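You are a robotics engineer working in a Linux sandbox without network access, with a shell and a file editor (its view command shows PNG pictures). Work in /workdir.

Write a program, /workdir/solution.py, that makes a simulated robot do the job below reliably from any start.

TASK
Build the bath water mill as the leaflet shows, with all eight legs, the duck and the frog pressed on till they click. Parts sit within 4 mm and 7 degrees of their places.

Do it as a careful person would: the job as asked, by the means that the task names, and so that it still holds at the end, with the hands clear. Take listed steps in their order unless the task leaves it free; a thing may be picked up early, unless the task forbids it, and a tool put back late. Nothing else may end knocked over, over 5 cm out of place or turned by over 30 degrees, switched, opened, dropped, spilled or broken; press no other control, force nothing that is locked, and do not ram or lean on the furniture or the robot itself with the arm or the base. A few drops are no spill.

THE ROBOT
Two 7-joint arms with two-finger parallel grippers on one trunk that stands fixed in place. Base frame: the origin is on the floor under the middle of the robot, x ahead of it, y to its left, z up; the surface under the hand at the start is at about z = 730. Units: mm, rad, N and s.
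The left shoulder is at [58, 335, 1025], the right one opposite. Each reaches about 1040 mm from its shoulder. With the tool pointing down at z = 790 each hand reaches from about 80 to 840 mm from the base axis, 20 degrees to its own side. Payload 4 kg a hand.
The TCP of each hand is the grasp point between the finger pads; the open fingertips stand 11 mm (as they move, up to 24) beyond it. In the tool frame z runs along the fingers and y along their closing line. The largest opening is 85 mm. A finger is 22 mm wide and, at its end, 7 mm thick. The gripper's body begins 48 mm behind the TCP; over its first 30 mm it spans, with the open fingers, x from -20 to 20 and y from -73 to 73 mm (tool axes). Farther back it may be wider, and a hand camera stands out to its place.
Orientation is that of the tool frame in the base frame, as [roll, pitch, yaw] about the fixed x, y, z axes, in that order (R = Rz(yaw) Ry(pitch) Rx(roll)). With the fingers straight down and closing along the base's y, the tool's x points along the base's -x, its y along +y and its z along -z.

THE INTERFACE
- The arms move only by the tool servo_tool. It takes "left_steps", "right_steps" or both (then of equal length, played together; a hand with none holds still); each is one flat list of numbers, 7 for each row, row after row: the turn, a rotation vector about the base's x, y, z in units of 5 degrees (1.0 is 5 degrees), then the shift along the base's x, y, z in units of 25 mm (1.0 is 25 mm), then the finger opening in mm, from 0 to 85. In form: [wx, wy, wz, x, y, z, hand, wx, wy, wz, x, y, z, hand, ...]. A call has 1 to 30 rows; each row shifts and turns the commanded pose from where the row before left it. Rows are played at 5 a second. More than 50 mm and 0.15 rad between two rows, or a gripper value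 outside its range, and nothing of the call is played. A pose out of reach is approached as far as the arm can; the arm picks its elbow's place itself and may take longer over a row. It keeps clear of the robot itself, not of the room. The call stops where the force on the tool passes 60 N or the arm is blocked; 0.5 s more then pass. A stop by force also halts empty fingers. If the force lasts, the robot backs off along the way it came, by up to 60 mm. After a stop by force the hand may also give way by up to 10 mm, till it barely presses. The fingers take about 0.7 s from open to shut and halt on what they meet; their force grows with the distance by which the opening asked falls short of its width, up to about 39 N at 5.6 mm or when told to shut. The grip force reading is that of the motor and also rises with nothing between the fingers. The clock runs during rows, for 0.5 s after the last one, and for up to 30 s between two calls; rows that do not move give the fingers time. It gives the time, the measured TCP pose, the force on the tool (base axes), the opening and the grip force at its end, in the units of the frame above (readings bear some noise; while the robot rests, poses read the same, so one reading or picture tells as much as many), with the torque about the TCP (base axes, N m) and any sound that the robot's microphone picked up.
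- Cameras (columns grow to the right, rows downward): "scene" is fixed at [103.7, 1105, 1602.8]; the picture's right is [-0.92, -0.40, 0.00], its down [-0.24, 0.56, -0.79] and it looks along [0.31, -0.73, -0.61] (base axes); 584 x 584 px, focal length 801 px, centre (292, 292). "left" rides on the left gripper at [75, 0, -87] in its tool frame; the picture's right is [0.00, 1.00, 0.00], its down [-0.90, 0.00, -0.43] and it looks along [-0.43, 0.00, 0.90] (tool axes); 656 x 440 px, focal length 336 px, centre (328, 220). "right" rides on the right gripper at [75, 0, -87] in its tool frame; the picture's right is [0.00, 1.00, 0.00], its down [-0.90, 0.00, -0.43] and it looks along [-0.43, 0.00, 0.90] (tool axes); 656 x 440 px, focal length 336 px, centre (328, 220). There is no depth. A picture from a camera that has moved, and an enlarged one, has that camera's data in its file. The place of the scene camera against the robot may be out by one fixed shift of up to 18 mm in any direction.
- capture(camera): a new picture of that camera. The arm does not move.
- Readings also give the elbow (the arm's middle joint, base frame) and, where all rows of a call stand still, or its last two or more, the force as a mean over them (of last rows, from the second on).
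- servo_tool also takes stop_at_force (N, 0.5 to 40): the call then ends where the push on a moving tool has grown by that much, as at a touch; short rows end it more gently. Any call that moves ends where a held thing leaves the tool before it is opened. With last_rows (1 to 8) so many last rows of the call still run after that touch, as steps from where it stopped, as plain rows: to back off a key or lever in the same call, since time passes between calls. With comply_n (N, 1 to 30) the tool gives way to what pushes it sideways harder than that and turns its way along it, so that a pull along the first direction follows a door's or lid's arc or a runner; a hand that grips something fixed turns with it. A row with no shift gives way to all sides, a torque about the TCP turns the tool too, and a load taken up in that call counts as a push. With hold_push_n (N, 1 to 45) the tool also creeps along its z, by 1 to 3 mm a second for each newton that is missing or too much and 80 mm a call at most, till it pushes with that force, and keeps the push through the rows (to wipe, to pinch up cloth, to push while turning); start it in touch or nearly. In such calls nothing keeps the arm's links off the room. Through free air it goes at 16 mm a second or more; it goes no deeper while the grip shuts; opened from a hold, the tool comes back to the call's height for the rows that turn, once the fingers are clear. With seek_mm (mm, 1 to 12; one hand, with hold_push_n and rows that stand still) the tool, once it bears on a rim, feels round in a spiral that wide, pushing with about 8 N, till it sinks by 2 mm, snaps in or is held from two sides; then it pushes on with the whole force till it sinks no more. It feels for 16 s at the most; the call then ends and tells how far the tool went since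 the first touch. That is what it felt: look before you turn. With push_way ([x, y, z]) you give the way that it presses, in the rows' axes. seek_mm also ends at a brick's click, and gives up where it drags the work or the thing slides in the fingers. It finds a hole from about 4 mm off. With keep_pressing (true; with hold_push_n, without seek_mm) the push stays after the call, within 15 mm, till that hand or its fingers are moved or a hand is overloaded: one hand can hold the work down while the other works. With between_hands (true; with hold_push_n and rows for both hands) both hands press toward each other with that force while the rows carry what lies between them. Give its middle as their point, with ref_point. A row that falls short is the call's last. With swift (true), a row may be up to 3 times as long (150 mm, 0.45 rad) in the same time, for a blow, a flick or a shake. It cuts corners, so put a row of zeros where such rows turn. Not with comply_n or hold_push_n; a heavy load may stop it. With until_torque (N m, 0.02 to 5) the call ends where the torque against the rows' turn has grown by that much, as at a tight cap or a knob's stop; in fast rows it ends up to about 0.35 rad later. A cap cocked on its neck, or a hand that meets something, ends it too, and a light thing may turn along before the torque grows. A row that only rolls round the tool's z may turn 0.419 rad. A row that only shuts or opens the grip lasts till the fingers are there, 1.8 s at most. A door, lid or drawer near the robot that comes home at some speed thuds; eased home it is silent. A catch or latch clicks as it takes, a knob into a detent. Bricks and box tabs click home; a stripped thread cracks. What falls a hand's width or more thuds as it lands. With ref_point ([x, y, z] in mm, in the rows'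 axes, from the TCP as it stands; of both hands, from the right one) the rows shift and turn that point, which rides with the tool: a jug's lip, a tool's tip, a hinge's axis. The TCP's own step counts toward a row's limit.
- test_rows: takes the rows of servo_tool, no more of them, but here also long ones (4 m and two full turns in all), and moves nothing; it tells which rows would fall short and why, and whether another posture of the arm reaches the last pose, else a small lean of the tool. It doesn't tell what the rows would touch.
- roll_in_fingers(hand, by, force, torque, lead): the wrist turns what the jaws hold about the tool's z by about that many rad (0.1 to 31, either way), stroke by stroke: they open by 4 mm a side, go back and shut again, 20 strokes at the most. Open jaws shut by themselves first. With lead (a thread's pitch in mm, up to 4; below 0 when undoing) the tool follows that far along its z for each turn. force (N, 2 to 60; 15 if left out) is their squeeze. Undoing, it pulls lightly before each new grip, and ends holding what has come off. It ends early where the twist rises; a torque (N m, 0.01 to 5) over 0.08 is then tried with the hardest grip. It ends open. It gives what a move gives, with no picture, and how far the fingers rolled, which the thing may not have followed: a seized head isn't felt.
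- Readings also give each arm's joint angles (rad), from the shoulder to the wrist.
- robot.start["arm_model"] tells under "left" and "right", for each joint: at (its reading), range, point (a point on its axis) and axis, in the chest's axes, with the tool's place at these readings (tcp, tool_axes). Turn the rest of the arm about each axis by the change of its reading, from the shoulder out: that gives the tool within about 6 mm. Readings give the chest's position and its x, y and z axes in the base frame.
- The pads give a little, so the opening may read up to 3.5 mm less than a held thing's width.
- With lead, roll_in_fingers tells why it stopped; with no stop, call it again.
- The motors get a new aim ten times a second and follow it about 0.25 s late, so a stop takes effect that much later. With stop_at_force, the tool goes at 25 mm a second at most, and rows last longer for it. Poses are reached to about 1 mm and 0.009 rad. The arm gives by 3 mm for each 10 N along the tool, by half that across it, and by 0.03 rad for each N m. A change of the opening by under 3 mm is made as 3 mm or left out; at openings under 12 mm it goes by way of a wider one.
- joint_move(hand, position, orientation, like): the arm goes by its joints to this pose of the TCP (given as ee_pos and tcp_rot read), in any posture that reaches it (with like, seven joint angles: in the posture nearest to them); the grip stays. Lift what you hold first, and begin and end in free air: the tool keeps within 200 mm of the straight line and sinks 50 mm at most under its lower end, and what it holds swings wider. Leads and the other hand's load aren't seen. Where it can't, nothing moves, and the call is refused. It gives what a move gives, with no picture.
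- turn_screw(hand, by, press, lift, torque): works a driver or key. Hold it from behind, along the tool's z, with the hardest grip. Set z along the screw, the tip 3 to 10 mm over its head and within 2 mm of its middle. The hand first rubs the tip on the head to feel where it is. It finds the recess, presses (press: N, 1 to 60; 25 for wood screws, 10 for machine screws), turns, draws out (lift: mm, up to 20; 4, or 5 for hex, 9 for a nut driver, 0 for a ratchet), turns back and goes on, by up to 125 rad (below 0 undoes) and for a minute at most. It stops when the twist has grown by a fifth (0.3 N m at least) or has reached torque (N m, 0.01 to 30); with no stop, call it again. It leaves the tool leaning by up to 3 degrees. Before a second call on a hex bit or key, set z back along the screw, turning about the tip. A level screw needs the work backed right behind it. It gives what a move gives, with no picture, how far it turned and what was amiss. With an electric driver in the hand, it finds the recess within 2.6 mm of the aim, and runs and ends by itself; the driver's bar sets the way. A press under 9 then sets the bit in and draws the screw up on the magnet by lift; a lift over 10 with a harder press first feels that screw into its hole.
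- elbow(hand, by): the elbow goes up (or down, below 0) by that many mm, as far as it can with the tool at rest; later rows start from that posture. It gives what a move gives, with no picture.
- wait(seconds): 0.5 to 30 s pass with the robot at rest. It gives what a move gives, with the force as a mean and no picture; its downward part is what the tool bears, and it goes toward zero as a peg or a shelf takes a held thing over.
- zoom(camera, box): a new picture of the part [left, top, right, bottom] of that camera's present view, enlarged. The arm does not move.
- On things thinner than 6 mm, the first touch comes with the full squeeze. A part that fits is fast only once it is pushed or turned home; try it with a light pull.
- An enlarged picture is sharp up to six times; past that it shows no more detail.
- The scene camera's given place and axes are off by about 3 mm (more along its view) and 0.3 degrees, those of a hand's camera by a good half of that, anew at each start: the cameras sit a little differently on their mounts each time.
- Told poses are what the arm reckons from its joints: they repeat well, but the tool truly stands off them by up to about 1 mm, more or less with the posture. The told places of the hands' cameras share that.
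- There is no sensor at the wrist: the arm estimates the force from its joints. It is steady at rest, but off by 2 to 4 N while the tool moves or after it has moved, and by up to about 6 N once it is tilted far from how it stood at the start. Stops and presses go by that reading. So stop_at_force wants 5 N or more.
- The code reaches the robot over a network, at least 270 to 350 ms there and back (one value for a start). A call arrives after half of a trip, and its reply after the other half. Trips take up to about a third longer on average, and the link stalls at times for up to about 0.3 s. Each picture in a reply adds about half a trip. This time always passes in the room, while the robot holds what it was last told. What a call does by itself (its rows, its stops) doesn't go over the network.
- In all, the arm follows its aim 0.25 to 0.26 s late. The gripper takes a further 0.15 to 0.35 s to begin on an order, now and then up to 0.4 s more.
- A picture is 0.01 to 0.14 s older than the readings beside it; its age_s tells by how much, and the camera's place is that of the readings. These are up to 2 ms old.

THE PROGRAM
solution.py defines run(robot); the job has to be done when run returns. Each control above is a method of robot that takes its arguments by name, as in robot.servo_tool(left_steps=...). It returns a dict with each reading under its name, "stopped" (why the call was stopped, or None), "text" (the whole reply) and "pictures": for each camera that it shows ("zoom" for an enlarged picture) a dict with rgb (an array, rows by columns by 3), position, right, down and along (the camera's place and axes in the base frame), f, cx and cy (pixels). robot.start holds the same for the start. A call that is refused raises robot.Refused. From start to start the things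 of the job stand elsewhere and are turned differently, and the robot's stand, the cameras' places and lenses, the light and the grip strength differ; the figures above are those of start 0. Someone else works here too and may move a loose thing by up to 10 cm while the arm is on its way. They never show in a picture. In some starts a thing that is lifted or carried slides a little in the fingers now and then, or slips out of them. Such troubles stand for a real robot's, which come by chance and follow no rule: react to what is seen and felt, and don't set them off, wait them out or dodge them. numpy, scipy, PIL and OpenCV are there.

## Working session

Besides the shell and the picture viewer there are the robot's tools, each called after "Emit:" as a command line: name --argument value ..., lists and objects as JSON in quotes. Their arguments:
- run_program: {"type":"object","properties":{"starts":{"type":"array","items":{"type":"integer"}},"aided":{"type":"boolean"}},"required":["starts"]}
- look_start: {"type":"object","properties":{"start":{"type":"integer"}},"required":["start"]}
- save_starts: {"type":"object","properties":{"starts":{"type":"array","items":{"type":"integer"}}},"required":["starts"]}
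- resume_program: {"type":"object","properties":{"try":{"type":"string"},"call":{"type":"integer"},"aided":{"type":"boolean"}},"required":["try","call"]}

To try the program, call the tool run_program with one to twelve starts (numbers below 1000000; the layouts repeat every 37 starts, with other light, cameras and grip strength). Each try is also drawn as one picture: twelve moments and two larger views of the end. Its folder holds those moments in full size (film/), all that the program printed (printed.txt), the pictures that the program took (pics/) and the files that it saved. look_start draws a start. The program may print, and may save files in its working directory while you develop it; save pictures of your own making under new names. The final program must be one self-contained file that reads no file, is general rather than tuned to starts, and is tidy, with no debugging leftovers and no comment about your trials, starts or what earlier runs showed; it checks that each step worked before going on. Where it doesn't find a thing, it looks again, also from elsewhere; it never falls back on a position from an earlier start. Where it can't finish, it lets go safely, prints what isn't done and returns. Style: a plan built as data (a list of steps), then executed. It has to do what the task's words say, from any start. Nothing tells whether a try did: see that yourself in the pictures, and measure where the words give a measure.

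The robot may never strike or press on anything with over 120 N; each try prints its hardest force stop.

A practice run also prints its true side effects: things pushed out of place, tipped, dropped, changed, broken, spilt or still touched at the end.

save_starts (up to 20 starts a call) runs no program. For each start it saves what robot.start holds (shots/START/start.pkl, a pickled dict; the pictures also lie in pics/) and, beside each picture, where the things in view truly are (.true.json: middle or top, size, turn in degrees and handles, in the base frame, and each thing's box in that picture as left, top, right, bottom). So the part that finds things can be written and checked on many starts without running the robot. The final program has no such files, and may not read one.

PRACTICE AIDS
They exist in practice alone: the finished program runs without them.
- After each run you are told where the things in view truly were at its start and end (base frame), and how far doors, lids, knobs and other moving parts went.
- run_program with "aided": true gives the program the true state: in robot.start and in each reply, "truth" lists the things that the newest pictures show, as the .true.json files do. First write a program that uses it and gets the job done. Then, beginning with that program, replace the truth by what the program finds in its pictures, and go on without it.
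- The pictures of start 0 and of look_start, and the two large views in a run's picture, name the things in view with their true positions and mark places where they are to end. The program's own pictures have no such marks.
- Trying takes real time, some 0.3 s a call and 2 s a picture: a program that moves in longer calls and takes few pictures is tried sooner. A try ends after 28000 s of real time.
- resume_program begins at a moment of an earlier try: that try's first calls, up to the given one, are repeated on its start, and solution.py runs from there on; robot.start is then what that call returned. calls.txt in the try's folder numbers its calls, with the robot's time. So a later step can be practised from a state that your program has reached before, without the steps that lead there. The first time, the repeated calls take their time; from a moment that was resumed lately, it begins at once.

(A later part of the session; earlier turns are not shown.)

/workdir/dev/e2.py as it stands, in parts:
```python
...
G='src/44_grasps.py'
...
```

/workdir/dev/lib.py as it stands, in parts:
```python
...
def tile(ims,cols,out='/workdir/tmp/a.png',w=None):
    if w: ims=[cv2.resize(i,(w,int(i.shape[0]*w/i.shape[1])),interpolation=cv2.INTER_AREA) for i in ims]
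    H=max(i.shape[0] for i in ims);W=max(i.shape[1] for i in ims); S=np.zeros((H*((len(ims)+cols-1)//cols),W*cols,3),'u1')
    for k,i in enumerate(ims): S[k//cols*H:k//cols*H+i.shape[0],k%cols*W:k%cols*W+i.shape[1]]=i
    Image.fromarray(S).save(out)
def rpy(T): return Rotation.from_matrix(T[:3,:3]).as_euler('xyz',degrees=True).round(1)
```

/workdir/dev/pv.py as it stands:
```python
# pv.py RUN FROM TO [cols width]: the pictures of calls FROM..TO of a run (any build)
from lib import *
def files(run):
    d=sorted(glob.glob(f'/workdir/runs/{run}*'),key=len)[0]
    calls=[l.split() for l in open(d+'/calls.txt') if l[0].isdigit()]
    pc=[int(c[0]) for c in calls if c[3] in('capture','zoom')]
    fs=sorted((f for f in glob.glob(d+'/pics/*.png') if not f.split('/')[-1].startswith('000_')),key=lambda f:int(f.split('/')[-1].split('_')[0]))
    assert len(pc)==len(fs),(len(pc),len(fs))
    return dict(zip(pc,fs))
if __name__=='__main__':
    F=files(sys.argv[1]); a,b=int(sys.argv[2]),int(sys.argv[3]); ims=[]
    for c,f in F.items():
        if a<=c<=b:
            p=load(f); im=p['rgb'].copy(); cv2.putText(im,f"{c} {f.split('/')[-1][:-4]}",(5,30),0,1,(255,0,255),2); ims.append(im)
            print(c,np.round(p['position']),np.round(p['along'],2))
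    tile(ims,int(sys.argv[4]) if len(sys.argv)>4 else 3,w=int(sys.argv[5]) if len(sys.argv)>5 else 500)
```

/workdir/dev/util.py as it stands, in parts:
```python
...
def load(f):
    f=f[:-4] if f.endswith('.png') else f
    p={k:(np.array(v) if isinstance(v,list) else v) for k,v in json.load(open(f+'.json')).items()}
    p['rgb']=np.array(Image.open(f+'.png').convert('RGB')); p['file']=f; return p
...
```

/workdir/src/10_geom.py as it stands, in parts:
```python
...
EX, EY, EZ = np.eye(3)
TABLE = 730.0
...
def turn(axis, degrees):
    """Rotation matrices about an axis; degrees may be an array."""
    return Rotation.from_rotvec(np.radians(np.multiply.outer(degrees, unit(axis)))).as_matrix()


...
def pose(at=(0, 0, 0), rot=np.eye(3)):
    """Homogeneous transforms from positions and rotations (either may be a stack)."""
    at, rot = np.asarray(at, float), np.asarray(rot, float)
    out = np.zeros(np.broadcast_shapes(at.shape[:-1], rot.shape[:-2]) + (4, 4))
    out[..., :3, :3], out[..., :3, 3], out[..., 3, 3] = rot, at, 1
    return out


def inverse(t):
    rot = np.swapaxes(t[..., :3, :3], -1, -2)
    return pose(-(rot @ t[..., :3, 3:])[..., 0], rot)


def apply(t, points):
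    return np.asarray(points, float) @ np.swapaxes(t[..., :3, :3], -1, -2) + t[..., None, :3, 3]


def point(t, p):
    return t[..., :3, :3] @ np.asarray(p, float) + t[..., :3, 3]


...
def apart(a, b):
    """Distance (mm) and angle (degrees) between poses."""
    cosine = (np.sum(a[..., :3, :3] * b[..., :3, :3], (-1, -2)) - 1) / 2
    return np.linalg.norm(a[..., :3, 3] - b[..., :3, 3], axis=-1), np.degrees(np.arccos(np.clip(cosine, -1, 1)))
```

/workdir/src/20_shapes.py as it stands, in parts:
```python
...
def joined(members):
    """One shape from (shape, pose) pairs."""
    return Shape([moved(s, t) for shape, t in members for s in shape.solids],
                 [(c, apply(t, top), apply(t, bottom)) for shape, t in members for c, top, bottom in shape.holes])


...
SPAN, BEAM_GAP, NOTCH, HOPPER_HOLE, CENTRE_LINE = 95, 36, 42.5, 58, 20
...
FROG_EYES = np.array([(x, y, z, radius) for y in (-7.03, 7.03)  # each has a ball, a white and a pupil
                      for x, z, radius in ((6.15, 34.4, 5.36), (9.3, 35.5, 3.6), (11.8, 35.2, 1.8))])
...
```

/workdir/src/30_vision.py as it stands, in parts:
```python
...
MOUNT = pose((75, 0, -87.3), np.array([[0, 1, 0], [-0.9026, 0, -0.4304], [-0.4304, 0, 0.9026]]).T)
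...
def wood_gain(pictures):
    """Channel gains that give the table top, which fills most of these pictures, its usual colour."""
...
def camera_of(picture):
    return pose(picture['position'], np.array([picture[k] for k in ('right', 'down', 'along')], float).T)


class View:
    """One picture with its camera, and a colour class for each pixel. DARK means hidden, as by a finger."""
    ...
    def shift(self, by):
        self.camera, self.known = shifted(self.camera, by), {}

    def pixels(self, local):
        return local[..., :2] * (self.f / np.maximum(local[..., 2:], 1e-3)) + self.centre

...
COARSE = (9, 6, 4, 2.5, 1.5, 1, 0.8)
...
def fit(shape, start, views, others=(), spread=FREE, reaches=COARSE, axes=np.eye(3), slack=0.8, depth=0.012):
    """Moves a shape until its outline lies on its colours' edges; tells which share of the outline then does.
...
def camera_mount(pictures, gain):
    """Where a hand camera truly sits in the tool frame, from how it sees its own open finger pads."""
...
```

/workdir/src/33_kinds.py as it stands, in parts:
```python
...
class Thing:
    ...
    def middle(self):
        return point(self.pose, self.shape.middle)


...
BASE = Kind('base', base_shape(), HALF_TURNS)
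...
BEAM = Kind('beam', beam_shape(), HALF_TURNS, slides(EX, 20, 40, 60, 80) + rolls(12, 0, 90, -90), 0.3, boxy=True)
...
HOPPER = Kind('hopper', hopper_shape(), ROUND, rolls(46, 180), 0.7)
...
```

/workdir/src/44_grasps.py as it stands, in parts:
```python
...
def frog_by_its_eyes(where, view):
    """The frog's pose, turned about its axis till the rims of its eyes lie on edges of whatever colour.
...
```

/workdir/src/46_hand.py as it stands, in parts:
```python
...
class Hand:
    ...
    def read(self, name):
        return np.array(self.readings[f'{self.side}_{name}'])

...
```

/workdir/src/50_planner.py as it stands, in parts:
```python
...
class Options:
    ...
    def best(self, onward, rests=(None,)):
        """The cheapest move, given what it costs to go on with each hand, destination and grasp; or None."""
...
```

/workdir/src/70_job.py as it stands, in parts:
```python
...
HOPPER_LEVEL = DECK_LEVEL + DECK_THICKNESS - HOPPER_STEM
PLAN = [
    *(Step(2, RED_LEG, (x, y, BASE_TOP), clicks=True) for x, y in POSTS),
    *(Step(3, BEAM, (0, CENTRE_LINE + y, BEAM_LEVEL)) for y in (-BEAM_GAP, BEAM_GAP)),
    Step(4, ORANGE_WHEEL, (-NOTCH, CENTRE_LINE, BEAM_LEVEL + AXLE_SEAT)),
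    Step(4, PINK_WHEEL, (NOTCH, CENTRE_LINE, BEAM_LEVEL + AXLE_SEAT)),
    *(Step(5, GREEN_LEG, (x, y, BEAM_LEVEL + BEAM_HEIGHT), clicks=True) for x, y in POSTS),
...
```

View /workdir/tmp/a.png

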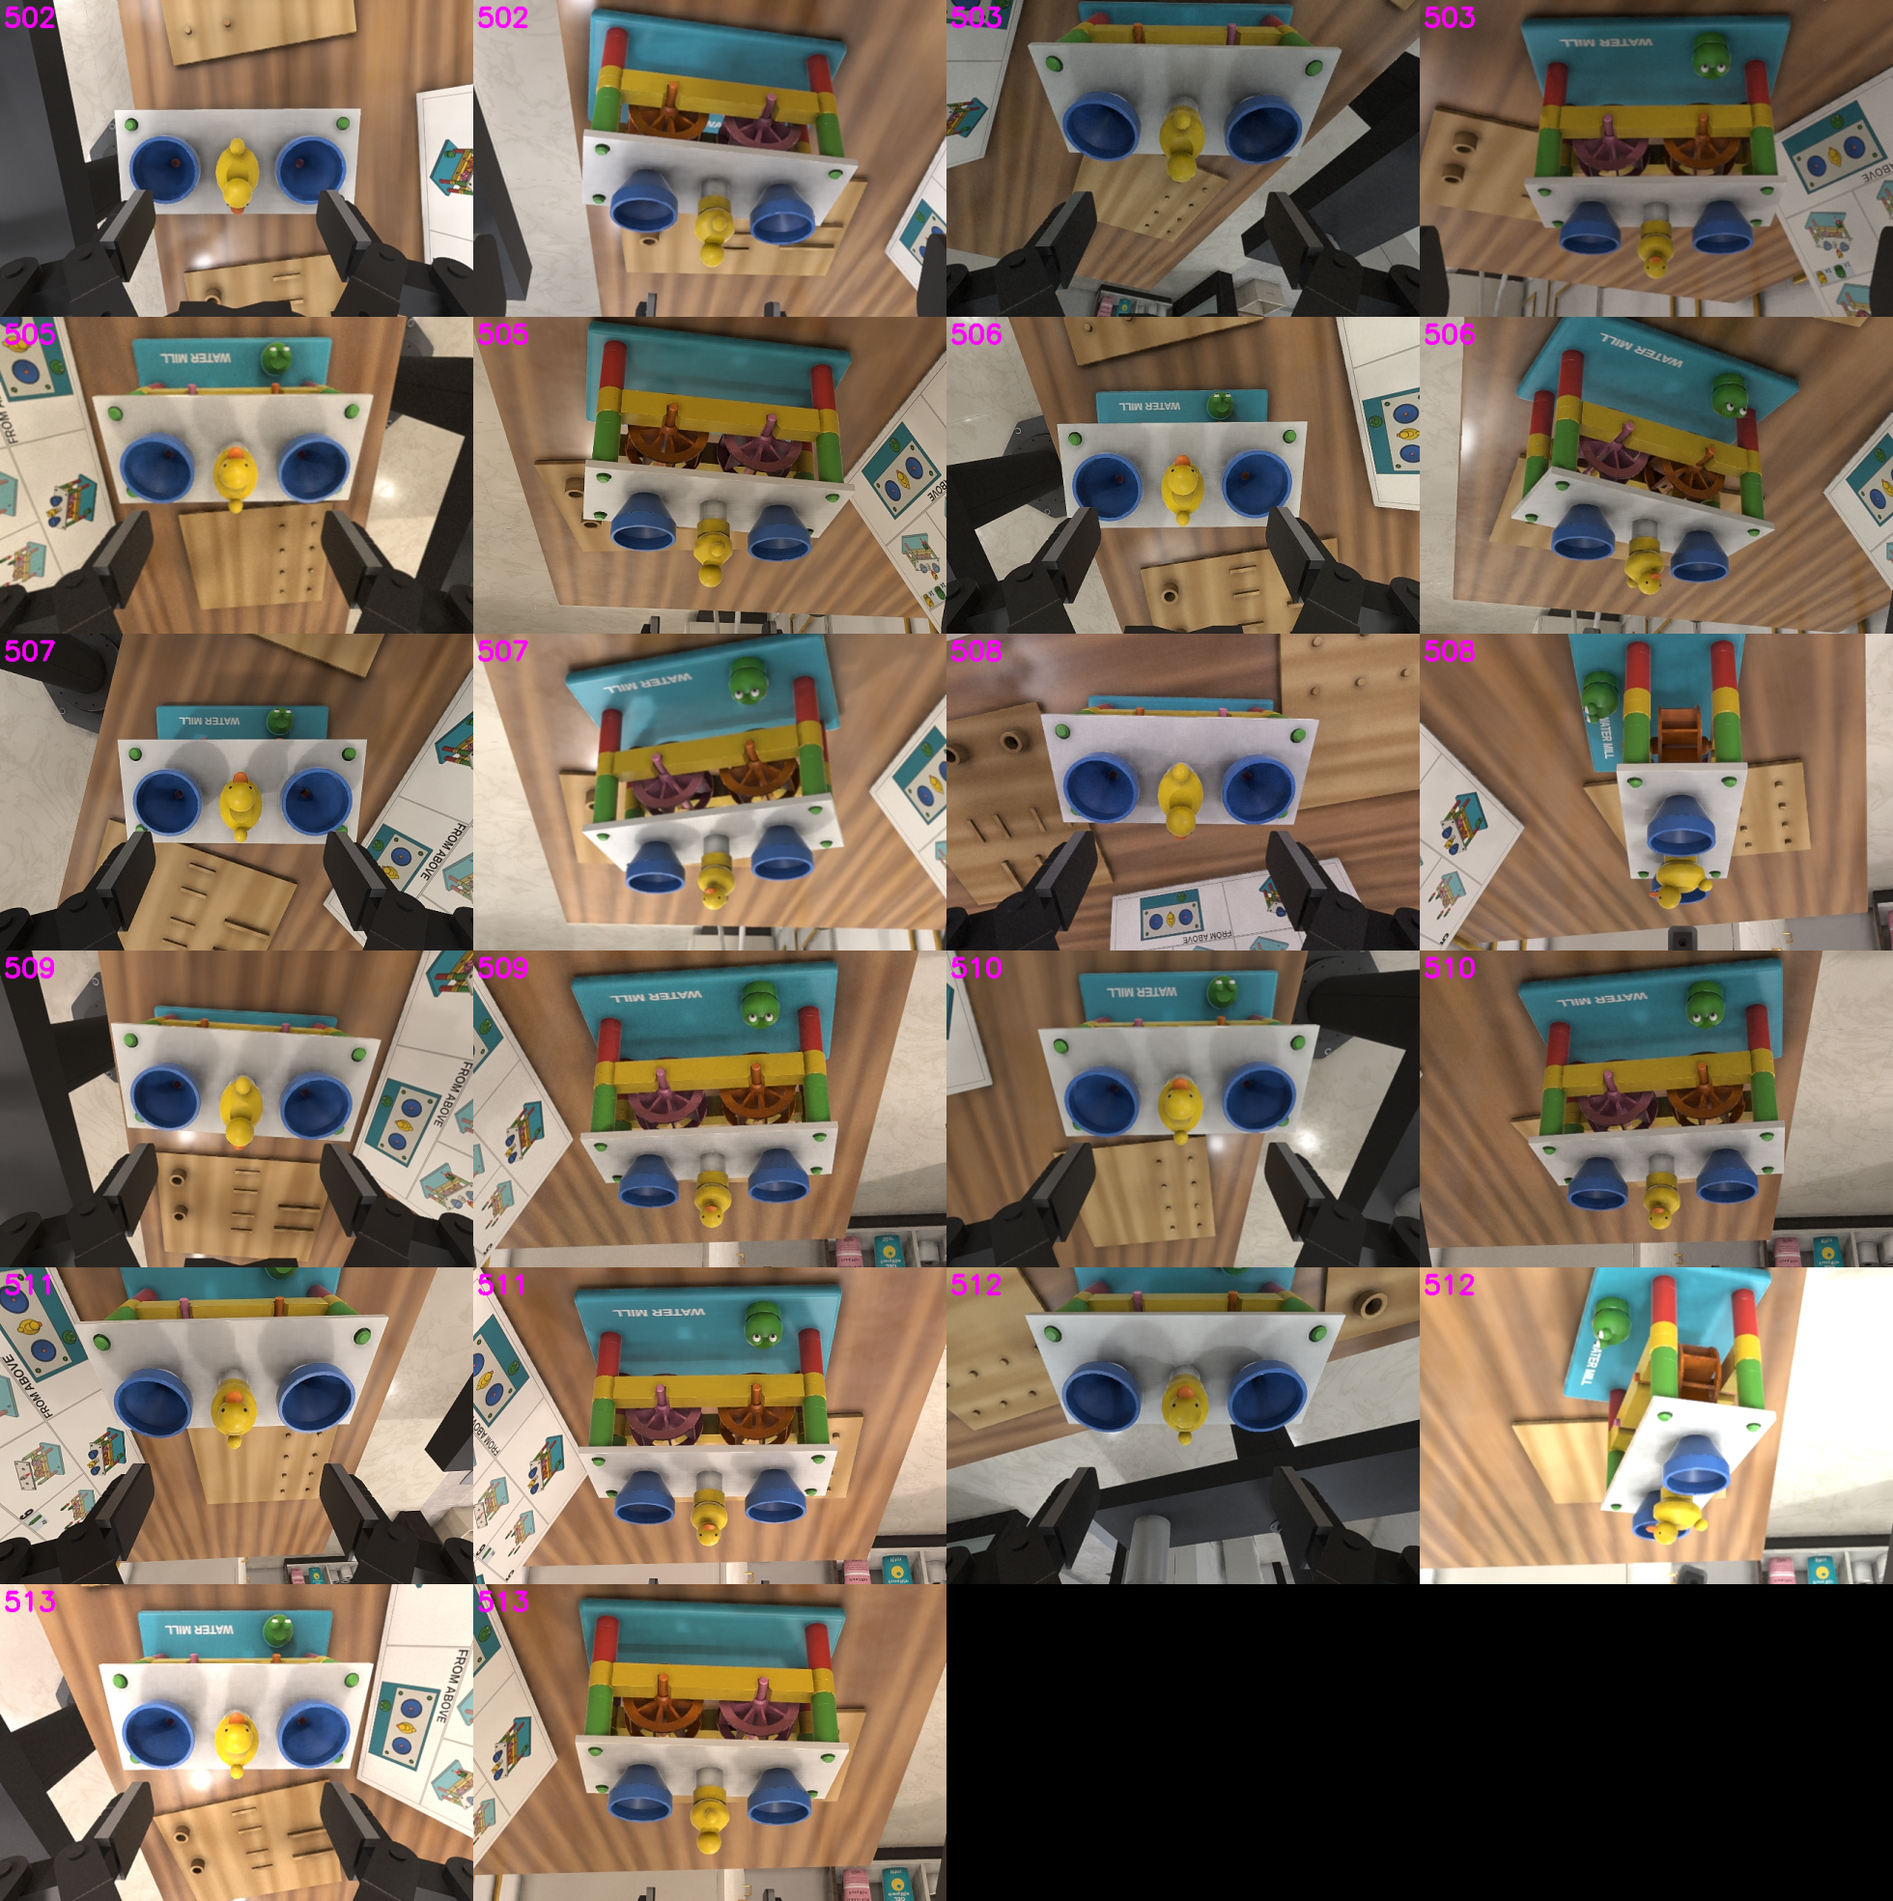

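```bash
cd /workdir; cat tmp/figs2.py; echo ------; cat dev/ends.py; ls -d */ ; ls runs 2>/dev/null | tail -15
```

```text
import sys;sys.path.insert(0,'/workdir/dev')
from lib import *
from pv import files
B={449:(450,-32,-146),480:(570,53,-172),492:(622,95,-174),493:(513,-67,-85),494:(452,-97,-9),495:(545,90,-16),496:(579,4,-13),497:(545,-30,-11),498:(483,36,165),499:(565,30,-90),500:(548,111,7.5),501:(438,34,95)}
ims=[]
for s in B:
    F=files(f'053_start{s}'); G={};M={}
    for h in('left','right'):
        fs=[f for f in F.values() if f.endswith(h+'.png')][:6]; ps=[load(f) for f in fs]; G[h]=wood_gain(ps); M[h]=camera_mount(ps,G[h])
    def V(c,h):
        p=load(F[c]); return View(p,camera_of(p)@inverse(MOUNT)@M[h],G[h])
    base=pose((*B[s][:2],TABLE),turn(EZ,B[s][2]))
    mill=[Thing(BASE,base)]+[Thing(t.kind,base@t.seat) for t in PLAN]
    frog,duck=mill[-2],mill[-1]
    pairs=[c for c in F if c+1 in F and not F[c].endswith('zoom.png') and F[c+1].endswith('zoom.png')]
    def views(c):
        h=F[c].split('_')[-1][:-4]; vs=[V(c,h),V(c+1,'left' if h=='right' else 'right')]
        rigid=[mill[0]]+[t for t,p in zip(mill[1:-2],PLAN) if p.clicks or p.kind is BEAM]
        shape=joined([(t.shape,inverse(base)@t.pose) for t in rigid])
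        r=fit(shape,base,vs,[t for t in mill[:-1] if t not in rigid],(.01,.01,.5,.01,.01,.01),COARSE[1:],slack=3)
        for v,d in zip(vs,r.drifts): v.shift(-d)
        return vs
    vs=views(pairs[-1]); f=fit(duck.shape,duck.pose,vs,mill[:-1],(10,10,10,4,4,4),depth=0.004); d=apart(f.pose,duck.pose)
    # the check after the frog: the last pair whose hand camera is close over the frog with no duck on the deck
    cs=[c for c in pairs[-10:] if np.linalg.norm(np.array(json.load(open(F[c][:-4]+'.json'))['position'])-frog.middle)<230 and c+2 not in F]
    c=cs[-1]; vs=views(c); g=fit(frog.shape,frog.pose,vs,mill[:-2],(5,5,10,4,4,4),depth=0.004); e=frog_by_its_eyes(g.pose,vs[0])
    print(s,'duck %.1f mm %.1f deg share %.2f'%(*d,f.share),'| frog call',c,'%.1f mm %.1f deg share %.2f, by eyes %.1f deg'%(*apart(g.pose,frog.pose),g.share,apart(e,frog.pose)[1]))
    print('    frog heading %.1f'%rpy(inverse(frog.pose)@e)[2])
    v=vs[0]; u=v.pixels(point(inverse(v.camera),frog.middle)); k=4
    im=cv2.resize(cv2.getRectSubPix(np.clip(v.rgb*1.3,0,255).astype('u1'),(110,110),tuple(map(float,u))),None,fx=k,fy=k,interpolation=cv2.INTER_CUBIC)
    for p in v.pixels(apply(inverse(v.camera)@frog.pose,FROG_EYES[:,:3])): cv2.drawMarker(im,tuple(((p-u+54.5+.5)*k).astype(int).tolist()),(255,0,255),0,10,2)
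    cv2.putText(im,str(s),(5,30),0,1,(255,0,255),2); ims.append(im)
tile(ims,4)
------
# ends.py RUNPREFIX START...: the last pictures of each try
from lib import *
from pv import files
ims=[]
for s in sys.argv[2:]:
    F=files(f'{sys.argv[1]}_start{s}'); cs=sorted(F)[-2:]
    for c in cs:
        im=load(F[c])['rgb'].copy(); cv2.putText(im,s,(5,36),0,1.2,(255,0,255),3); ims.append(im)
tile(ims,4,w=490)
dev/
old/
pics/
runs/
shots/
src/
start0/
tmp/
053_start501
054_start498
055_start498
056_start502
056_start503
056_start504
056_start505
056_start506
056_start507
056_start508
056_start509
056_start510
056_start511
056_start512
056_start513
```

```bash
cd /workdir; ls runs/056_start502 | head -20; cat runs/056_start502/printed.txt | tail -30; tail -5 runs/056_start502/calls.txt | cut -c1-250; ls shots | head -50; ls runs/056_start502/film
```

```text
calls.txt
film
film.png
pics
printed.txt
solution.py
The mill is built.
1119 1875.1 s joint_move
1120 1877.6 s joint_move
1121 1880.0 s joint_move
1122 1882.5 s joint_move
1123 1883.4 s servo_tool
0
1
10
11
12
13
14
15
16
17
18
19
2
20
21
22
23
24
25
26
27
28
29
3
30
31
32
33
34
35
36
4
5
6
7
8
9
00_0s.png
01_49s.png
02_121s.png
03_194s.png
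04_304s.png
05_473s.png
06_650s.png
07_848s.png
08_1049s.png
09_1294s.png
10_1595s.png
11_1884s.png
```

```bash
cd /workdir; grep -n "^def \|^class " solution.py | head -150; cat dev/lib.py
```

```text
25:def unit(v):
30:def turn(axis, degrees):
35:def log_rot(rot):
39:def exp_rot(vec):
43:def angle(a, b):
48:def align(a, b):
53:def pose(at=(0, 0, 0), rot=np.eye(3)):
61:def inverse(t):
66:def apply(t, points):
70:def point(t, p):
74:def shifted(t, by):
78:def turned(t, rot, about):
82:def grid(*axes):
86:def spins(axis, step):
90:def product(a, b):
95:def apart(a, b):
107:def lathe(profile, at=(0, 0, 0), stretch=(1, 1, 1), sides=32):
114:def rod(r, z0, z1, x=0, y=0, sides=32):
118:def ball(radii, at):
123:def stud(z, x=0, y=0):
127:def solid(colour, corners):
131:def beyond(planes, points):
136:def moved(part, t):
141:def skin(part, spacing):
152:class Shape:
171:def joined(members):
186:def base_shape():
192:def leg_shape(colour):
196:def beam_shape():
204:def wheel_shape(colour):
211:def deck_shape():
218:def hopper_shape():
223:def frog_shape():
231:def duck_shape():
237:def leg_board_shape():
242:def wheel_board_shape():
248:def leaflet_shape():
254:def tip(opening):
259:def pad_corners(y, z):
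266:def gripper(width, gap=0):
296:def wood_gain(pictures):
308:def camera_of(picture):
312:class View:
352:def before_camera(local, near=15.0):
362:def silhouette(view, colour, local, faces=None):
371:def silhouettes(solids, where, view):
381:def along(outer, spacing):
391:def uncovered(view, local, normal, colours, covers, alike=True):
411:def outline(shape, where, view, covers=()):
436:def find_edges(view, uv, normal, colours, reach):
456:def edge_terms(shape, where, view, covers, reach_mm):
477:def fit(shape, start, views, others=(), spread=FREE, reaches=COARSE, axes=np.eye(3), slack=0.8, depth=0.012):
517:def camera_mount(pictures, gain):
535:class Kind:
552:class Thing:
563:def slides(axis, *distances):
567:def rolls(middle, *degrees):
571:def leg_kind(name, colour):
575:def wheel_kind(name, colour):
598:def spread_out(points, count):
608:def probes(kind):
618:class Votes:
710:def seeing(views, kind, where):
716:def filled(kind, where, views):
722:def settled(kind, where):
730:def oddness(kind, where, others):
745:def refine(kind, where, views, others, reaches=COARSE, spread=FREE):
768:def search(kind, votes, views, others):
783:def front_forward(where, views):
794:def zyz(rot):
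800:def line(start, end):
805:class Chain:
867:def hand_skin(width, gap=0):
873:def jaws_skin(width, gap):
879:class Relief:
944:def pinches(width, close, spots, leans, depths, toward=-EZ, turns=ONCE, cost=0.0, firm=True):
955:def handling(found, axis=None, lying=(), rise=15, flat=True):
961:def on_axis(*heights):
965:def duck_pinches(spin):
1010:def nudged(grasps):
1016:def levelling(kind, where):
1023:def pinched(kind, grip, meant):
1037:def fit_in_hand(thing, tool, grip, views, others, regripped):
1065:def frog_by_its_eyes(where, view):
1091:def nearest_twin(kind, target, where):
1107:class Mishap(Exception):
1111:class Lost(Mishap):
1115:class Refusal(Mishap):
1119:class Hand:
1283:def separation(bones, others):
1287:def viewpoints(target, distances, slopes, headings=np.arange(0, 360, 30), twists=np.arange(0, 360, 45)):
1303:def grasp_costs(hands, relief, poses, twins, grasps, gaps=(RELEASE_GAP,), askew=12, bystanders=None):
1329:def free_spots(relief, table, count):
1345:def rest_poses(kind, relief, table):
1357:class Options:
1443:class Bench:
1711:class Step:
1739:class Stuck(Exception):
1743:class Job(Bench):
2133:def run(robot):
import sys,time; sys.path.insert(0,'/workdir/dev')
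from util import *
for f in sorted(glob.glob('/workdir/src/*.py')): exec(compile(open(f).read(),f,'exec'))
np.set_printoptions(suppress=True,precision=2,linewidth=180)
PAL=np.array([(90,90,90),(90,60,40),(190,160,110),(255,0,0),(255,130,220),(255,130,0),(255,255,0),(0,220,0),(0,200,200),(0,0,255),(255,255,255),(0,0,0),(60,0,90)],'u1')
def mkview(p,gain,mount,w=85):
    tool=camera_of(p)@inverse(MOUNT); v=View(p,tool@mount,gain); return v
def survey_views(s):
    d=sorted(glob.glob(f'/workdir/runs/0[12][3569]_start{s}/rec.pkl'))[-1][:-7]; out=[]
    for h in('left','right'):
        fs=sorted(glob.glob(d+f'pics/0[0-9][0-9]_{h}.png'))[:10]; p0=load(fs[0]); ps=[load(f) for f in fs[1:7]]; g=wood_gain(ps); m=camera_mount(ps,g)
        out+=[mkview(load(f),g,m) for f in fs[1:]]
    return out,[]
def draw(v,items,lab=False,others=()):
    im=(PAL[v.label[1:-1,1:-1]] if lab else np.clip(v.rgb,0,255).astype('u1')).copy()
    for sh,T in items:
        l,n,c=outline(sh,T,v,v.covers(others))
        for u in v.pixels(l): cv2.circle(im,(int(u[0]*16),int(u[1]*16)),12,(255,0,255),-1,cv2.LINE_AA,4)
    return im
def tile(ims,cols,out='/workdir/tmp/a.png',w=None):
    if w: ims=[cv2.resize(i,(w,int(i.shape[0]*w/i.shape[1])),interpolation=cv2.INTER_AREA) for i in ims]
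    H=max(i.shape[0] for i in ims);W=max(i.shape[1] for i in ims); S=np.zeros((H*((len(ims)+cols-1)//cols),W*cols,3),'u1')
    for k,i in enumerate(ims): S[k//cols*H:k//cols*H+i.shape[0],k%cols*W:k%cols*W+i.shape[1]]=i
    Image.fromarray(S).save(out)
def rpy(T): return Rotation.from_matrix(T[:3,:3]).as_euler('xyz',degrees=True).round(1)
```

```bash
cd /workdir; sed -n 312,350p solution.py; sed -n 477,515p solution.py; sed -n 710,722p solution.py; sed -n 1711,1740p solution.py
```

```text
class View:
    """One picture with its camera, and a colour class for each pixel. DARK means hidden, as by a finger."""

    def __init__(self, picture, camera, gain, dark=0.5, black=0.06):
        self.camera, self.f, self.centre = camera, picture['f'], np.array([picture['cx'], picture['cy']]) - 0.5
        self.rgb = cv2.GaussianBlur(picture['rgb'].astype('f4') * gain.astype('f4'), (0, 0), 0.7)
        self.size = np.array(self.rgb.shape[1::-1])
        h, s, v = cv2.split(cv2.cvtColor(self.rgb / 255, cv2.COLOR_RGB2HSV))
        h = (h + 90) % 360 - 90
        label = np.zeros(h.shape, 'u1')
        for colour, low, high, least in HUES:
            label[(h >= low) & (h < high) & (s > least)] = colour
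        label[(s < 0.24) & (v > 0.5)] = WHITE
        grey = ((s < 0.3) & (v < dark) & ~np.isin(label, PAINTS)) | (v < black)
        label[cv2.morphologyEx(grey.astype('u1'), cv2.MORPH_OPEN, np.ones((5, 5), 'u1')) > 0] = DARK
        self.label = np.pad(label, 1, constant_values=DARK)
        self.known, self.hands, self.doubt = {}, [], None

    def shift(self, by):
        self.camera, self.known = shifted(self.camera, by), {}

    def pixels(self, local):
        return local[..., :2] * (self.f / np.maximum(local[..., 2:], 1e-3)) + self.centre

    def classes(self, uv):
        i = np.clip(uv + 1.5, 0, self.size + 1).astype(int)
        return self.label[i[..., 1], i[..., 0]]

    def at(self, points):
        return self.classes(self.pixels(apply(inverse(self.camera), points)))

    def covers(self, things):
        """The silhouettes of the hands and of these things, which may hide others."""
        keys = [(id(t.shape), t.pose.tobytes()) for t in things]
        for key, thing in zip(keys, things):
                self.known[key] = silhouettes(thing.shape.solids, thing.pose, self)
        return self.hands + [s for key in keys for s in self.known[key]]

def fit(shape, start, views, others=(), spread=FREE, reaches=COARSE, axes=np.eye(3), slack=0.8, depth=0.012):
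    """Moves a shape until its outline lies on its colours' edges; tells which share of the outline then does.

    spread: how far (degrees about, mm along the axes) it is expected to be from the start.
    reaches: within how many mm each round looks for the edges.
    slack, depth: how far each view may be out, in mm (unless it has a doubt of its own) and along its sight, as a
    share of the distance. These drifts are estimated along with the pose; doubts are their covariances.
    """
    where, axes = start, np.kron(np.eye(2), axes)
    stiff = axes @ np.diag(1 / (np.array(spread) * np.repeat([np.pi / 180, 1], 3)) ** 2) @ axes.T
    covers = [v.covers(others) for v in views]
    sights = [depth * (point(start, shape.middle) - v.camera[:3, 3]) for v in views]
    firm = [np.linalg.inv((mm ** 2 * np.eye(3) if v.doubt is None else v.doubt) + np.outer(s, s))
            for v, s, mm in zip(views, sights, np.broadcast_to(slack, len(views)))]
    drifts = np.zeros((len(views), 3))
    for reach in reaches:
        terms = [edge_terms(shape, shifted(where, d), v, c, reach) for v, c, d in zip(views, covers, drifts)]
        terms = [(miss + slope[:, 3:] @ d, slope, scale, n) for (miss, slope, scale, n), d in zip(terms, drifts)]
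        off = np.r_[log_rot(start[:3, :3] @ where[:3, :3].T), point(start, shape.middle) - point(where, shape.middle)]
        move = np.zeros(6)
        for band in (1.0, 0.25, 0.1):
            lhs, rhs, parts = stiff, stiff @ off, []
            for (miss, slope, scale, _), drift, hold in zip(terms, drifts, firm):
                rest = miss - slope @ move - slope[:, 3:] @ drift
                noise = 0.5 * scale + 0.06
                weight = 1 / (1 + (rest / np.maximum(band * reach, noise)) ** 2) ** 2
                weight /= 4 * noise ** 2 + (0.4 * max(reach - 1.5, 0)) ** 2
                h, g = slope.T @ (slope * weight[:, None]), slope.T @ (weight * miss)
                give = np.linalg.inv(h[3:, 3:] + hold)
                lhs, rhs = lhs + h - h[:, 3:] @ give @ h[3:], rhs + g - h[:, 3:] @ give @ g[3:]
                parts.append((give, h, g))
            move = np.linalg.solve(lhs, rhs)
            drifts = [give @ (g[3:] - h[3:] @ move) for give, h, g in parts]
        where = shifted(turned(where, exp_rot(move[:3]), point(where, shape.middle)), move[3:])
    hits = sum(np.sum(np.abs(miss - slope @ move - slope[:, 3:] @ d) < np.maximum(0.6, 0.9 * scale))
               for (miss, slope, scale, _), d in zip(terms, drifts))
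    count = sum(t[3] for t in terms)
    return Fit(where, hits / (count + 5), count, drifts, [give for give, _, _ in parts])

def seeing(views, kind, where):
    """The views that show some of a thing."""
    spots = apply(where, probes(kind)[0])
    return [v for v in views if np.mean(v.at(spots) != DARK) > 0.15]


def filled(kind, where, views):
    """At how many of its inner points the views see a thing's colour."""
    spots = apply(where, probes(kind)[0])
    return sum(np.sum(PASSES_FOR[v.at(spots), kind.shape.colour]) for v in views)


def settled(kind, where):
class Step:
    """One part to put on: the leaflet's step, the kind of part, its seat on the base and whether it clicks."""

    def __init__(self, number, kind, at, clicks=False, facing=0):
        self.number, self.kind, self.seat, self.clicks = number, kind, pose(at, turn(EZ, facing)), clicks


POSTS = [(x, y + CENTRE_LINE) for x, y in CORNERS]
BEAM_LEVEL = BASE_TOP + LEG_LENGTH
DECK_LEVEL = BEAM_LEVEL + BEAM_HEIGHT + LEG_LENGTH
HOPPER_LEVEL = DECK_LEVEL + DECK_THICKNESS - HOPPER_STEM
PLAN = [
    *(Step(2, RED_LEG, (x, y, BASE_TOP), clicks=True) for x, y in POSTS),
    *(Step(3, BEAM, (0, CENTRE_LINE + y, BEAM_LEVEL)) for y in (-BEAM_GAP, BEAM_GAP)),
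    Step(4, ORANGE_WHEEL, (-NOTCH, CENTRE_LINE, BEAM_LEVEL + AXLE_SEAT)),
    Step(4, PINK_WHEEL, (NOTCH, CENTRE_LINE, BEAM_LEVEL + AXLE_SEAT)),
    *(Step(5, GREEN_LEG, (x, y, BEAM_LEVEL + BEAM_HEIGHT), clicks=True) for x, y in POSTS),
    Step(6, DECK, (0, CENTRE_LINE, DECK_LEVEL)),
    *(Step(7, HOPPER, (x, CENTRE_LINE, HOPPER_LEVEL)) for x in (-HOPPER_HOLE, HOPPER_HOLE)),
    Step(8, FROG, (*FROG_STUD, BASE_TOP), clicks=True, facing=-90),
    Step(8, DUCK, (0, CENTRE_LINE, DECK_LEVEL + PEDESTAL), clicks=True, facing=-90),
]

TRIES, PLACE_MM, PLACE_DEGREES = 30, 4.5, 6
PULL, RELEASE_GAPS = 45, (5, 4, 3, 2.5)
LEANS = np.r_[ONCE, [pose(rot=turn(axis, degrees)) for axis in (EX, EY) for degrees in (-5, -2.5, 2.5, 5)]]


class Stuck(Exception):
    """The job cannot go on."""
```

```bash
cd /workdir; cat > tmp/figs3.py <<'EOF'
import sys;sys.path.insert(0,'/workdir/dev')
from lib import *
from pv import files
ims=[]
for s in (502,503,505,506,507,508,509,510,511,512,513):
    F=files(f'056_start{s}'); G={};M={}
    for h in('left','right'):
        fs=[f for f in F.values() if f.endswith(h+'.png')][:6]; ps=[load(f) for f in fs]; G[h]=wood_gain(ps); M[h]=camera_mount(ps,G[h])
    def V(c,h):
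        p=load(F[c]); return View(p,camera_of(p)@inverse(MOUNT)@M[h],G[h])
    pairs=[c for c in F if c+1 in F and not F[c].endswith('zoom.png') and F[c+1].endswith('zoom.png')]
    def raw(c):
        h=F[c].split('_')[-1][:-4]; return [V(c,h),V(c+1,'left' if h=='right' else 'right')]
    # base pose: hoppers (blue) in the last hand picture, heading by the wheels' colours
    vs=raw(pairs[-1]); v=vs[0]
    n,lab,st,ce=cv2.connectedComponentsWithStats((v.label[1:-1,1:-1]==HOPPER.shape.colour).astype('u1'))
    two=1+np.argsort(-st[1:,4])[:2]; zt=TABLE+HOPPER_LEVEL+HOPPER.shape.middle[2]+8
    P=[]
    for k in two:
        d=v.camera[:3,:3]@np.r_[(ce[k]-v.centre)/v.f,1]; P.append(v.camera[:3,3]+d*(zt-v.camera[2,3])/d[2])
    mid=(P[0]+P[1])/2; yaw=np.degrees(np.arctan2(*(P[0]-P[1])[1::-1])); best=None
    for y in (yaw,yaw+180):
        b=pose((*mid[:2],TABLE),turn(EZ,y))@pose((0,-CENTRE_LINE,0))
        sh=joined([(BASE.shape,np.eye(4))]+[(p.kind.shape,p.seat) for p in PLAN[:-2]])
        r=fit(sh,b,vs,[],(.01,.01,8,15,15,.01),(12,8)+tuple(COARSE),slack=1)
        if best is None or r.share>best.share: best=r
    base=best.pose
    mill=[Thing(BASE,base)]+[Thing(t.kind,base@t.seat) for t in PLAN]
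    frog,duck=mill[-2],mill[-1]
    def views(c):
        vs=raw(c)
        rigid=[mill[0]]+[t for t,p in zip(mill[1:-2],PLAN) if p.clicks or p.kind is BEAM]
        shape=joined([(t.shape,inverse(base)@t.pose) for t in rigid])
        r=fit(shape,base,vs,[t for t in mill[:-1] if t not in rigid],(.01,.01,.5,.01,.01,.01),COARSE[1:],slack=3)
        for v,d in zip(vs,r.drifts): v.shift(-d)
        return vs
    vs=views(pairs[-1]); f=fit(duck.shape,duck.pose,vs,mill[:-1],(10,10,10,4,4,4),depth=0.004); d=apart(f.pose,duck.pose)
    cs=[c for c in pairs[-14:] if np.linalg.norm(np.array(json.load(open(F[c][:-4]+'.json'))['position'])-frog.middle)<230 and c+2 not in F]
    c=cs[-1]; vs=views(c); g=fit(frog.shape,frog.pose,vs,mill[:-2],(5,5,10,4,4,4),depth=0.004); e=frog_by_its_eyes(g.pose,vs[0])
    print(s,'base',base[:2,3].round(0),rpy(base)[2],'share %.2f'%best.share,'| duck %.1f mm %.1f deg share %.2f'%(*d,f.share),'| frog call',c,'%.1f mm %.1f deg share %.2f, by eyes %.1f deg'%(*apart(g.pose,frog.pose),g.share,apart(e,frog.pose)[1]),flush=True)
    v=vs[0]; u=v.pixels(point(inverse(v.camera),frog.middle)); k=4
    im=cv2.resize(cv2.getRectSubPix(np.clip(v.rgb*1.3,0,255).astype('u1'),(110,110),tuple(map(float,u))),None,fx=k,fy=k,interpolation=cv2.INTER_CUBIC)
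    for p in v.pixels(apply(inverse(v.camera)@frog.pose,FROG_EYES[:,:3])): cv2.drawMarker(im,tuple(((p-u+54.5+.5)*k).astype(int).tolist()),(255,0,255),0,10,2)
    cv2.putText(im,str(s),(5,30),0,1,(255,0,255),2); ims.append(im)
tile(ims,4)
EOF
cd dev; timeout 400 python3 ../tmp/figs3.py
```

```text
502 base [432. 100.] -5.2 share 0.65 | duck 2.0 mm 1.2 deg share 0.79 | frog call 1005 0.5 mm 2.6 deg share 0.70, by eyes 2.5 deg
Traceback (most recent call last):
  File "/workdir/dev/../tmp/figs3.py", line 39, in <module>
    c=cs[-1]; vs=views(c); g=fit(frog.shape,frog.pose,vs,mill[:-2],(5,5,10,4,4,4),depth=0.004); e=frog_by_its_eyes(g.pose,vs[0])
      ~~^^^^
IndexError: list index out of range
```

```bash
cd /workdir; python3 - <<'EOF'
s=open('tmp/figs3.py').read()
s=s.replace("    cs=[c for c in pairs[-14:]","    print(s,'base',base[:2,3].round(0),rpy(base)[2],'share %.2f'%best.share,[(c,int(np.linalg.norm(np.array(json.load(open(F[c][:-4]+'.json'))['position'])-frog.middle)),c+2 in F) for c in pairs[-14:]]) if len(sys.argv)>1 else 0\n    cs=[c for c in pairs[-14:]")
s=s.replace("    c=cs[-1]; vs","    if not cs: print(s,'no frog view; duck %.1f mm %.1f deg'%d); continue\n    c=cs[-1]; vs")
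open('tmp/figs3.py','w').write(s)
EOF
cd dev; timeout 400 python3 ../tmp/figs3.py v
```

```text
502 base [432. 100.] -5.2 share 0.65 [(929, 220, False), (938, 255, False), (971, 143, True), (975, 135, True), (979, 136, True), (983, 135, True), (987, 136, True), (991, 135, True), (1005, 161, False), (1096, 326, False), (1099, 313, False), (1102, 312, False), (1105, 313, False), (1117, 348, False)]
502 base [432. 100.] -5.2 share 0.65 | duck 2.0 mm 1.2 deg share 0.79 | frog call 1005 0.5 mm 2.6 deg share 0.70, by eyes 2.5 deg
503 base [526.  95.] -154.2 share 0.68 [(942, 158, True), (946, 145, True), (950, 143, True), (954, 144, True), (958, 143, True), (962, 144, True), (975, 242, False), (1002, 320, False), (1005, 306, False), (1008, 307, False), (1011, 306, False), (1014, 306, False), (1017, 307, False), (1029, 340, False)]
503 no frog view; duck 1.5 mm 1.0 deg
505 base [554. -79.] -4.7 share 0.69 [(928, 336, False), (957, 307, False), (960, 294, False), (969, 328, False), (1026, 143, True), (1030, 136, True), (1034, 136, True), (1038, 135, True), (1042, 135, True), (1046, 136, True), (1060, 159, False), (1137, 287, False), (1140, 274, False), (1151, 311, False)]
505 base [554. -79.] -4.7 share 0.69 | duck 1.5 mm 0.7 deg share 0.81 | frog call 1060 1.9 mm 4.4 deg share 0.71, by eyes 4.3 deg
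506 base [574.   9.] 166.3 share 0.77 [(910, 326, False), (913, 314, False), (922, 346, False), (997, 143, True), (1001, 135, True), (1005, 134, True), (1009, 134, True), (1013, 135, True), (1017, 134, True), (1031, 157, False), (1105, 307, False), (1108, 291, False), (1111, 291, False), (1124, 330, False)]
506 base [574.   9.] 166.3 share 0.77 | duck 1.0 mm 1.0 deg share 0.83 | frog call 1031 1.0 mm 3.1 deg share 0.78, by eyes 3.8 deg
507 base [647. -70.] -159.7 share 0.61 [(841, 327, False), (844, 313, False), (847, 314, False), (856, 344, False), (934, 144, True), (938, 137, True), (942, 137, True), (946, 137, True), (950, 138, True), (964, 163, False), (1024, 308, False), (1027, 293, False), (1030, 291, False), (1042, 333, False)]
507 base [647. -70.] -159.7 share 0.61 | duck 1.7 mm 0.6 deg share 0.69 | frog call 964 2.0 mm 5.3 deg share 0.67, by eyes 5.4 deg
508 base [535.  -6.] 75.8 share 0.63 [(1083, 321, False), (1116, 158, True), (1120, 144, True), (1124, 145, True), (1128, 144, True), (1132, 144, True), (1136, 144, True), (1148, 241, False), (1205, 289, False), (1224, 325, False), (1227, 312, False), (1230, 311, False), (1233, 312, False), (1245, 345, False)]
508 no frog view; duck 1.8 mm 1.2 deg
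509 base [475.  89.] 0.4 share 0.68 [(912, 257, False), (915, 243, False), (924, 277, False), (964, 305, False), (967, 292, False), (970, 291, False), (979, 326, False), (1064, 144, True), (1068, 135, True), (1081, 161, False), (1157, 325, False), (1160, 310, False), (1163, 310, False), (1175, 346, False)]
509 base [475.  89.] 0.4 share 0.68 | duck 1.6 mm 0.5 deg share 0.86 | frog call 1081 1.6 mm 3.4 deg share 0.77, by eyes 4.2 deg
510 base [535.  42.] 3.8 share 0.72 [(766, 354, False), (796, 268, False), (799, 255, False), (808, 291, False), (833, 145, True), (837, 137, True), (841, 137, True), (845, 137, True), (849, 136, True), (853, 137, True), (866, 162, False), (933, 287, False), (936, 273, False), (947, 312, False)]
510 base [535.  42.] 3.8 share 0.72 | duck 0.7 mm 0.6 deg share 0.81 | frog call 866 0.8 mm 3.1 deg share 0.73, by eyes 3.1 deg
511 base [573. 123.] -2.6 share 0.71 [(866, 273, False), (869, 259, False), (872, 259, False), (881, 294, False), (963, 144, True), (967, 135, True), (971, 135, True), (984, 158, False), (1060, 266, False), (1063, 253, False), (1066, 261, False), (1069, 256, False), (1072, 253, False), (1084, 290, False)]
511 base [573. 123.] -2.6 share 0.71 | duck 1.5 mm 0.8 deg share 0.85 | frog call 984 1.8 mm 4.1 deg share 0.69, by eyes 4.8 deg
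512 base [528.  84.] 71.2 share 0.62 [(732, 322, False), (758, 146, True), (762, 136, True), (766, 136, True), (770, 136, True), (774, 136, True), (789, 210, False), (866, 268, False), (869, 255, False), (872, 253, False), (875, 255, False), (878, 254, False), (881, 253, False), (893, 293, False)]
512 base [528.  84.] 71.2 share 0.62 | duck 1.2 mm 0.4 deg share 0.88 | frog call 789 0.9 mm 2.8 deg share 0.59, by eyes 2.3 deg
513 base [578. 181.] 171.7 share 0.64 [(798, 296, False), (830, 299, False), (833, 284, False), (842, 318, False), (875, 303, False), (878, 290, False), (887, 323, False), (959, 146, True), (963, 137, True), (967, 136, True), (980, 160, False), (1067, 290, False), (1070, 277, False), (1081, 315, False)]
513 base [578. 181.] 171.7 share 0.64 | duck 1.2 mm 1.1 deg share 0.80 | frog call 980 0.9 mm 2.1 deg share 0.65, by eyes 2.0 deg
```

```bash
cd /workdir; sed -i 's/frog.middle)<230/frog.middle)<(250 if s in (503,508) else 230)/' tmp/figs3.py; cd dev; timeout 400 python3 ../tmp/figs3.py
```

```text
502 base [432. 100.] -5.2 share 0.65 | duck 2.0 mm 1.2 deg share 0.79 | frog call 1005 0.5 mm 2.6 deg share 0.70, by eyes 2.5 deg
503 base [526.  95.] -154.2 share 0.68 | duck 1.5 mm 1.0 deg share 0.81 | frog call 975 5.2 mm 1.9 deg share 0.69, by eyes 1.8 deg
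505 base [554. -79.] -4.7 share 0.69 | duck 1.5 mm 0.7 deg share 0.81 | frog call 1060 1.9 mm 4.4 deg share 0.71, by eyes 4.3 deg
506 base [574.   9.] 166.3 share 0.77 | duck 1.0 mm 1.0 deg share 0.83 | frog call 1031 1.0 mm 3.1 deg share 0.78, by eyes 3.8 deg
507 base [647. -70.] -159.7 share 0.61 | duck 1.7 mm 0.6 deg share 0.69 | frog call 964 2.0 mm 5.3 deg share 0.67, by eyes 5.4 deg
508 base [535.  -6.] 75.8 share 0.63 | duck 1.8 mm 1.2 deg share 0.88 | frog call 1148 2.5 mm 1.9 deg share 0.64, by eyes 1.9 deg
509 base [475.  89.] 0.4 share 0.68 | duck 1.6 mm 0.5 deg share 0.86 | frog call 1081 1.6 mm 3.4 deg share 0.77, by eyes 4.2 deg
510 base [535.  42.] 3.8 share 0.72 | duck 0.7 mm 0.6 deg share 0.81 | frog call 866 0.8 mm 3.1 deg share 0.73, by eyes 3.1 deg
511 base [573. 123.] -2.6 share 0.71 | duck 1.5 mm 0.8 deg share 0.85 | frog call 984 1.8 mm 4.1 deg share 0.69, by eyes 4.8 deg
512 base [528.  84.] 71.2 share 0.62 | duck 1.2 mm 0.4 deg share 0.88 | frog call 789 0.9 mm 2.8 deg share 0.59, by eyes 2.3 deg
513 base [578. 181.] 171.7 share 0.64 | duck 1.2 mm 1.1 deg share 0.80 | frog call 980 0.9 mm 2.1 deg share 0.65, by eyes 2.0 deg
```

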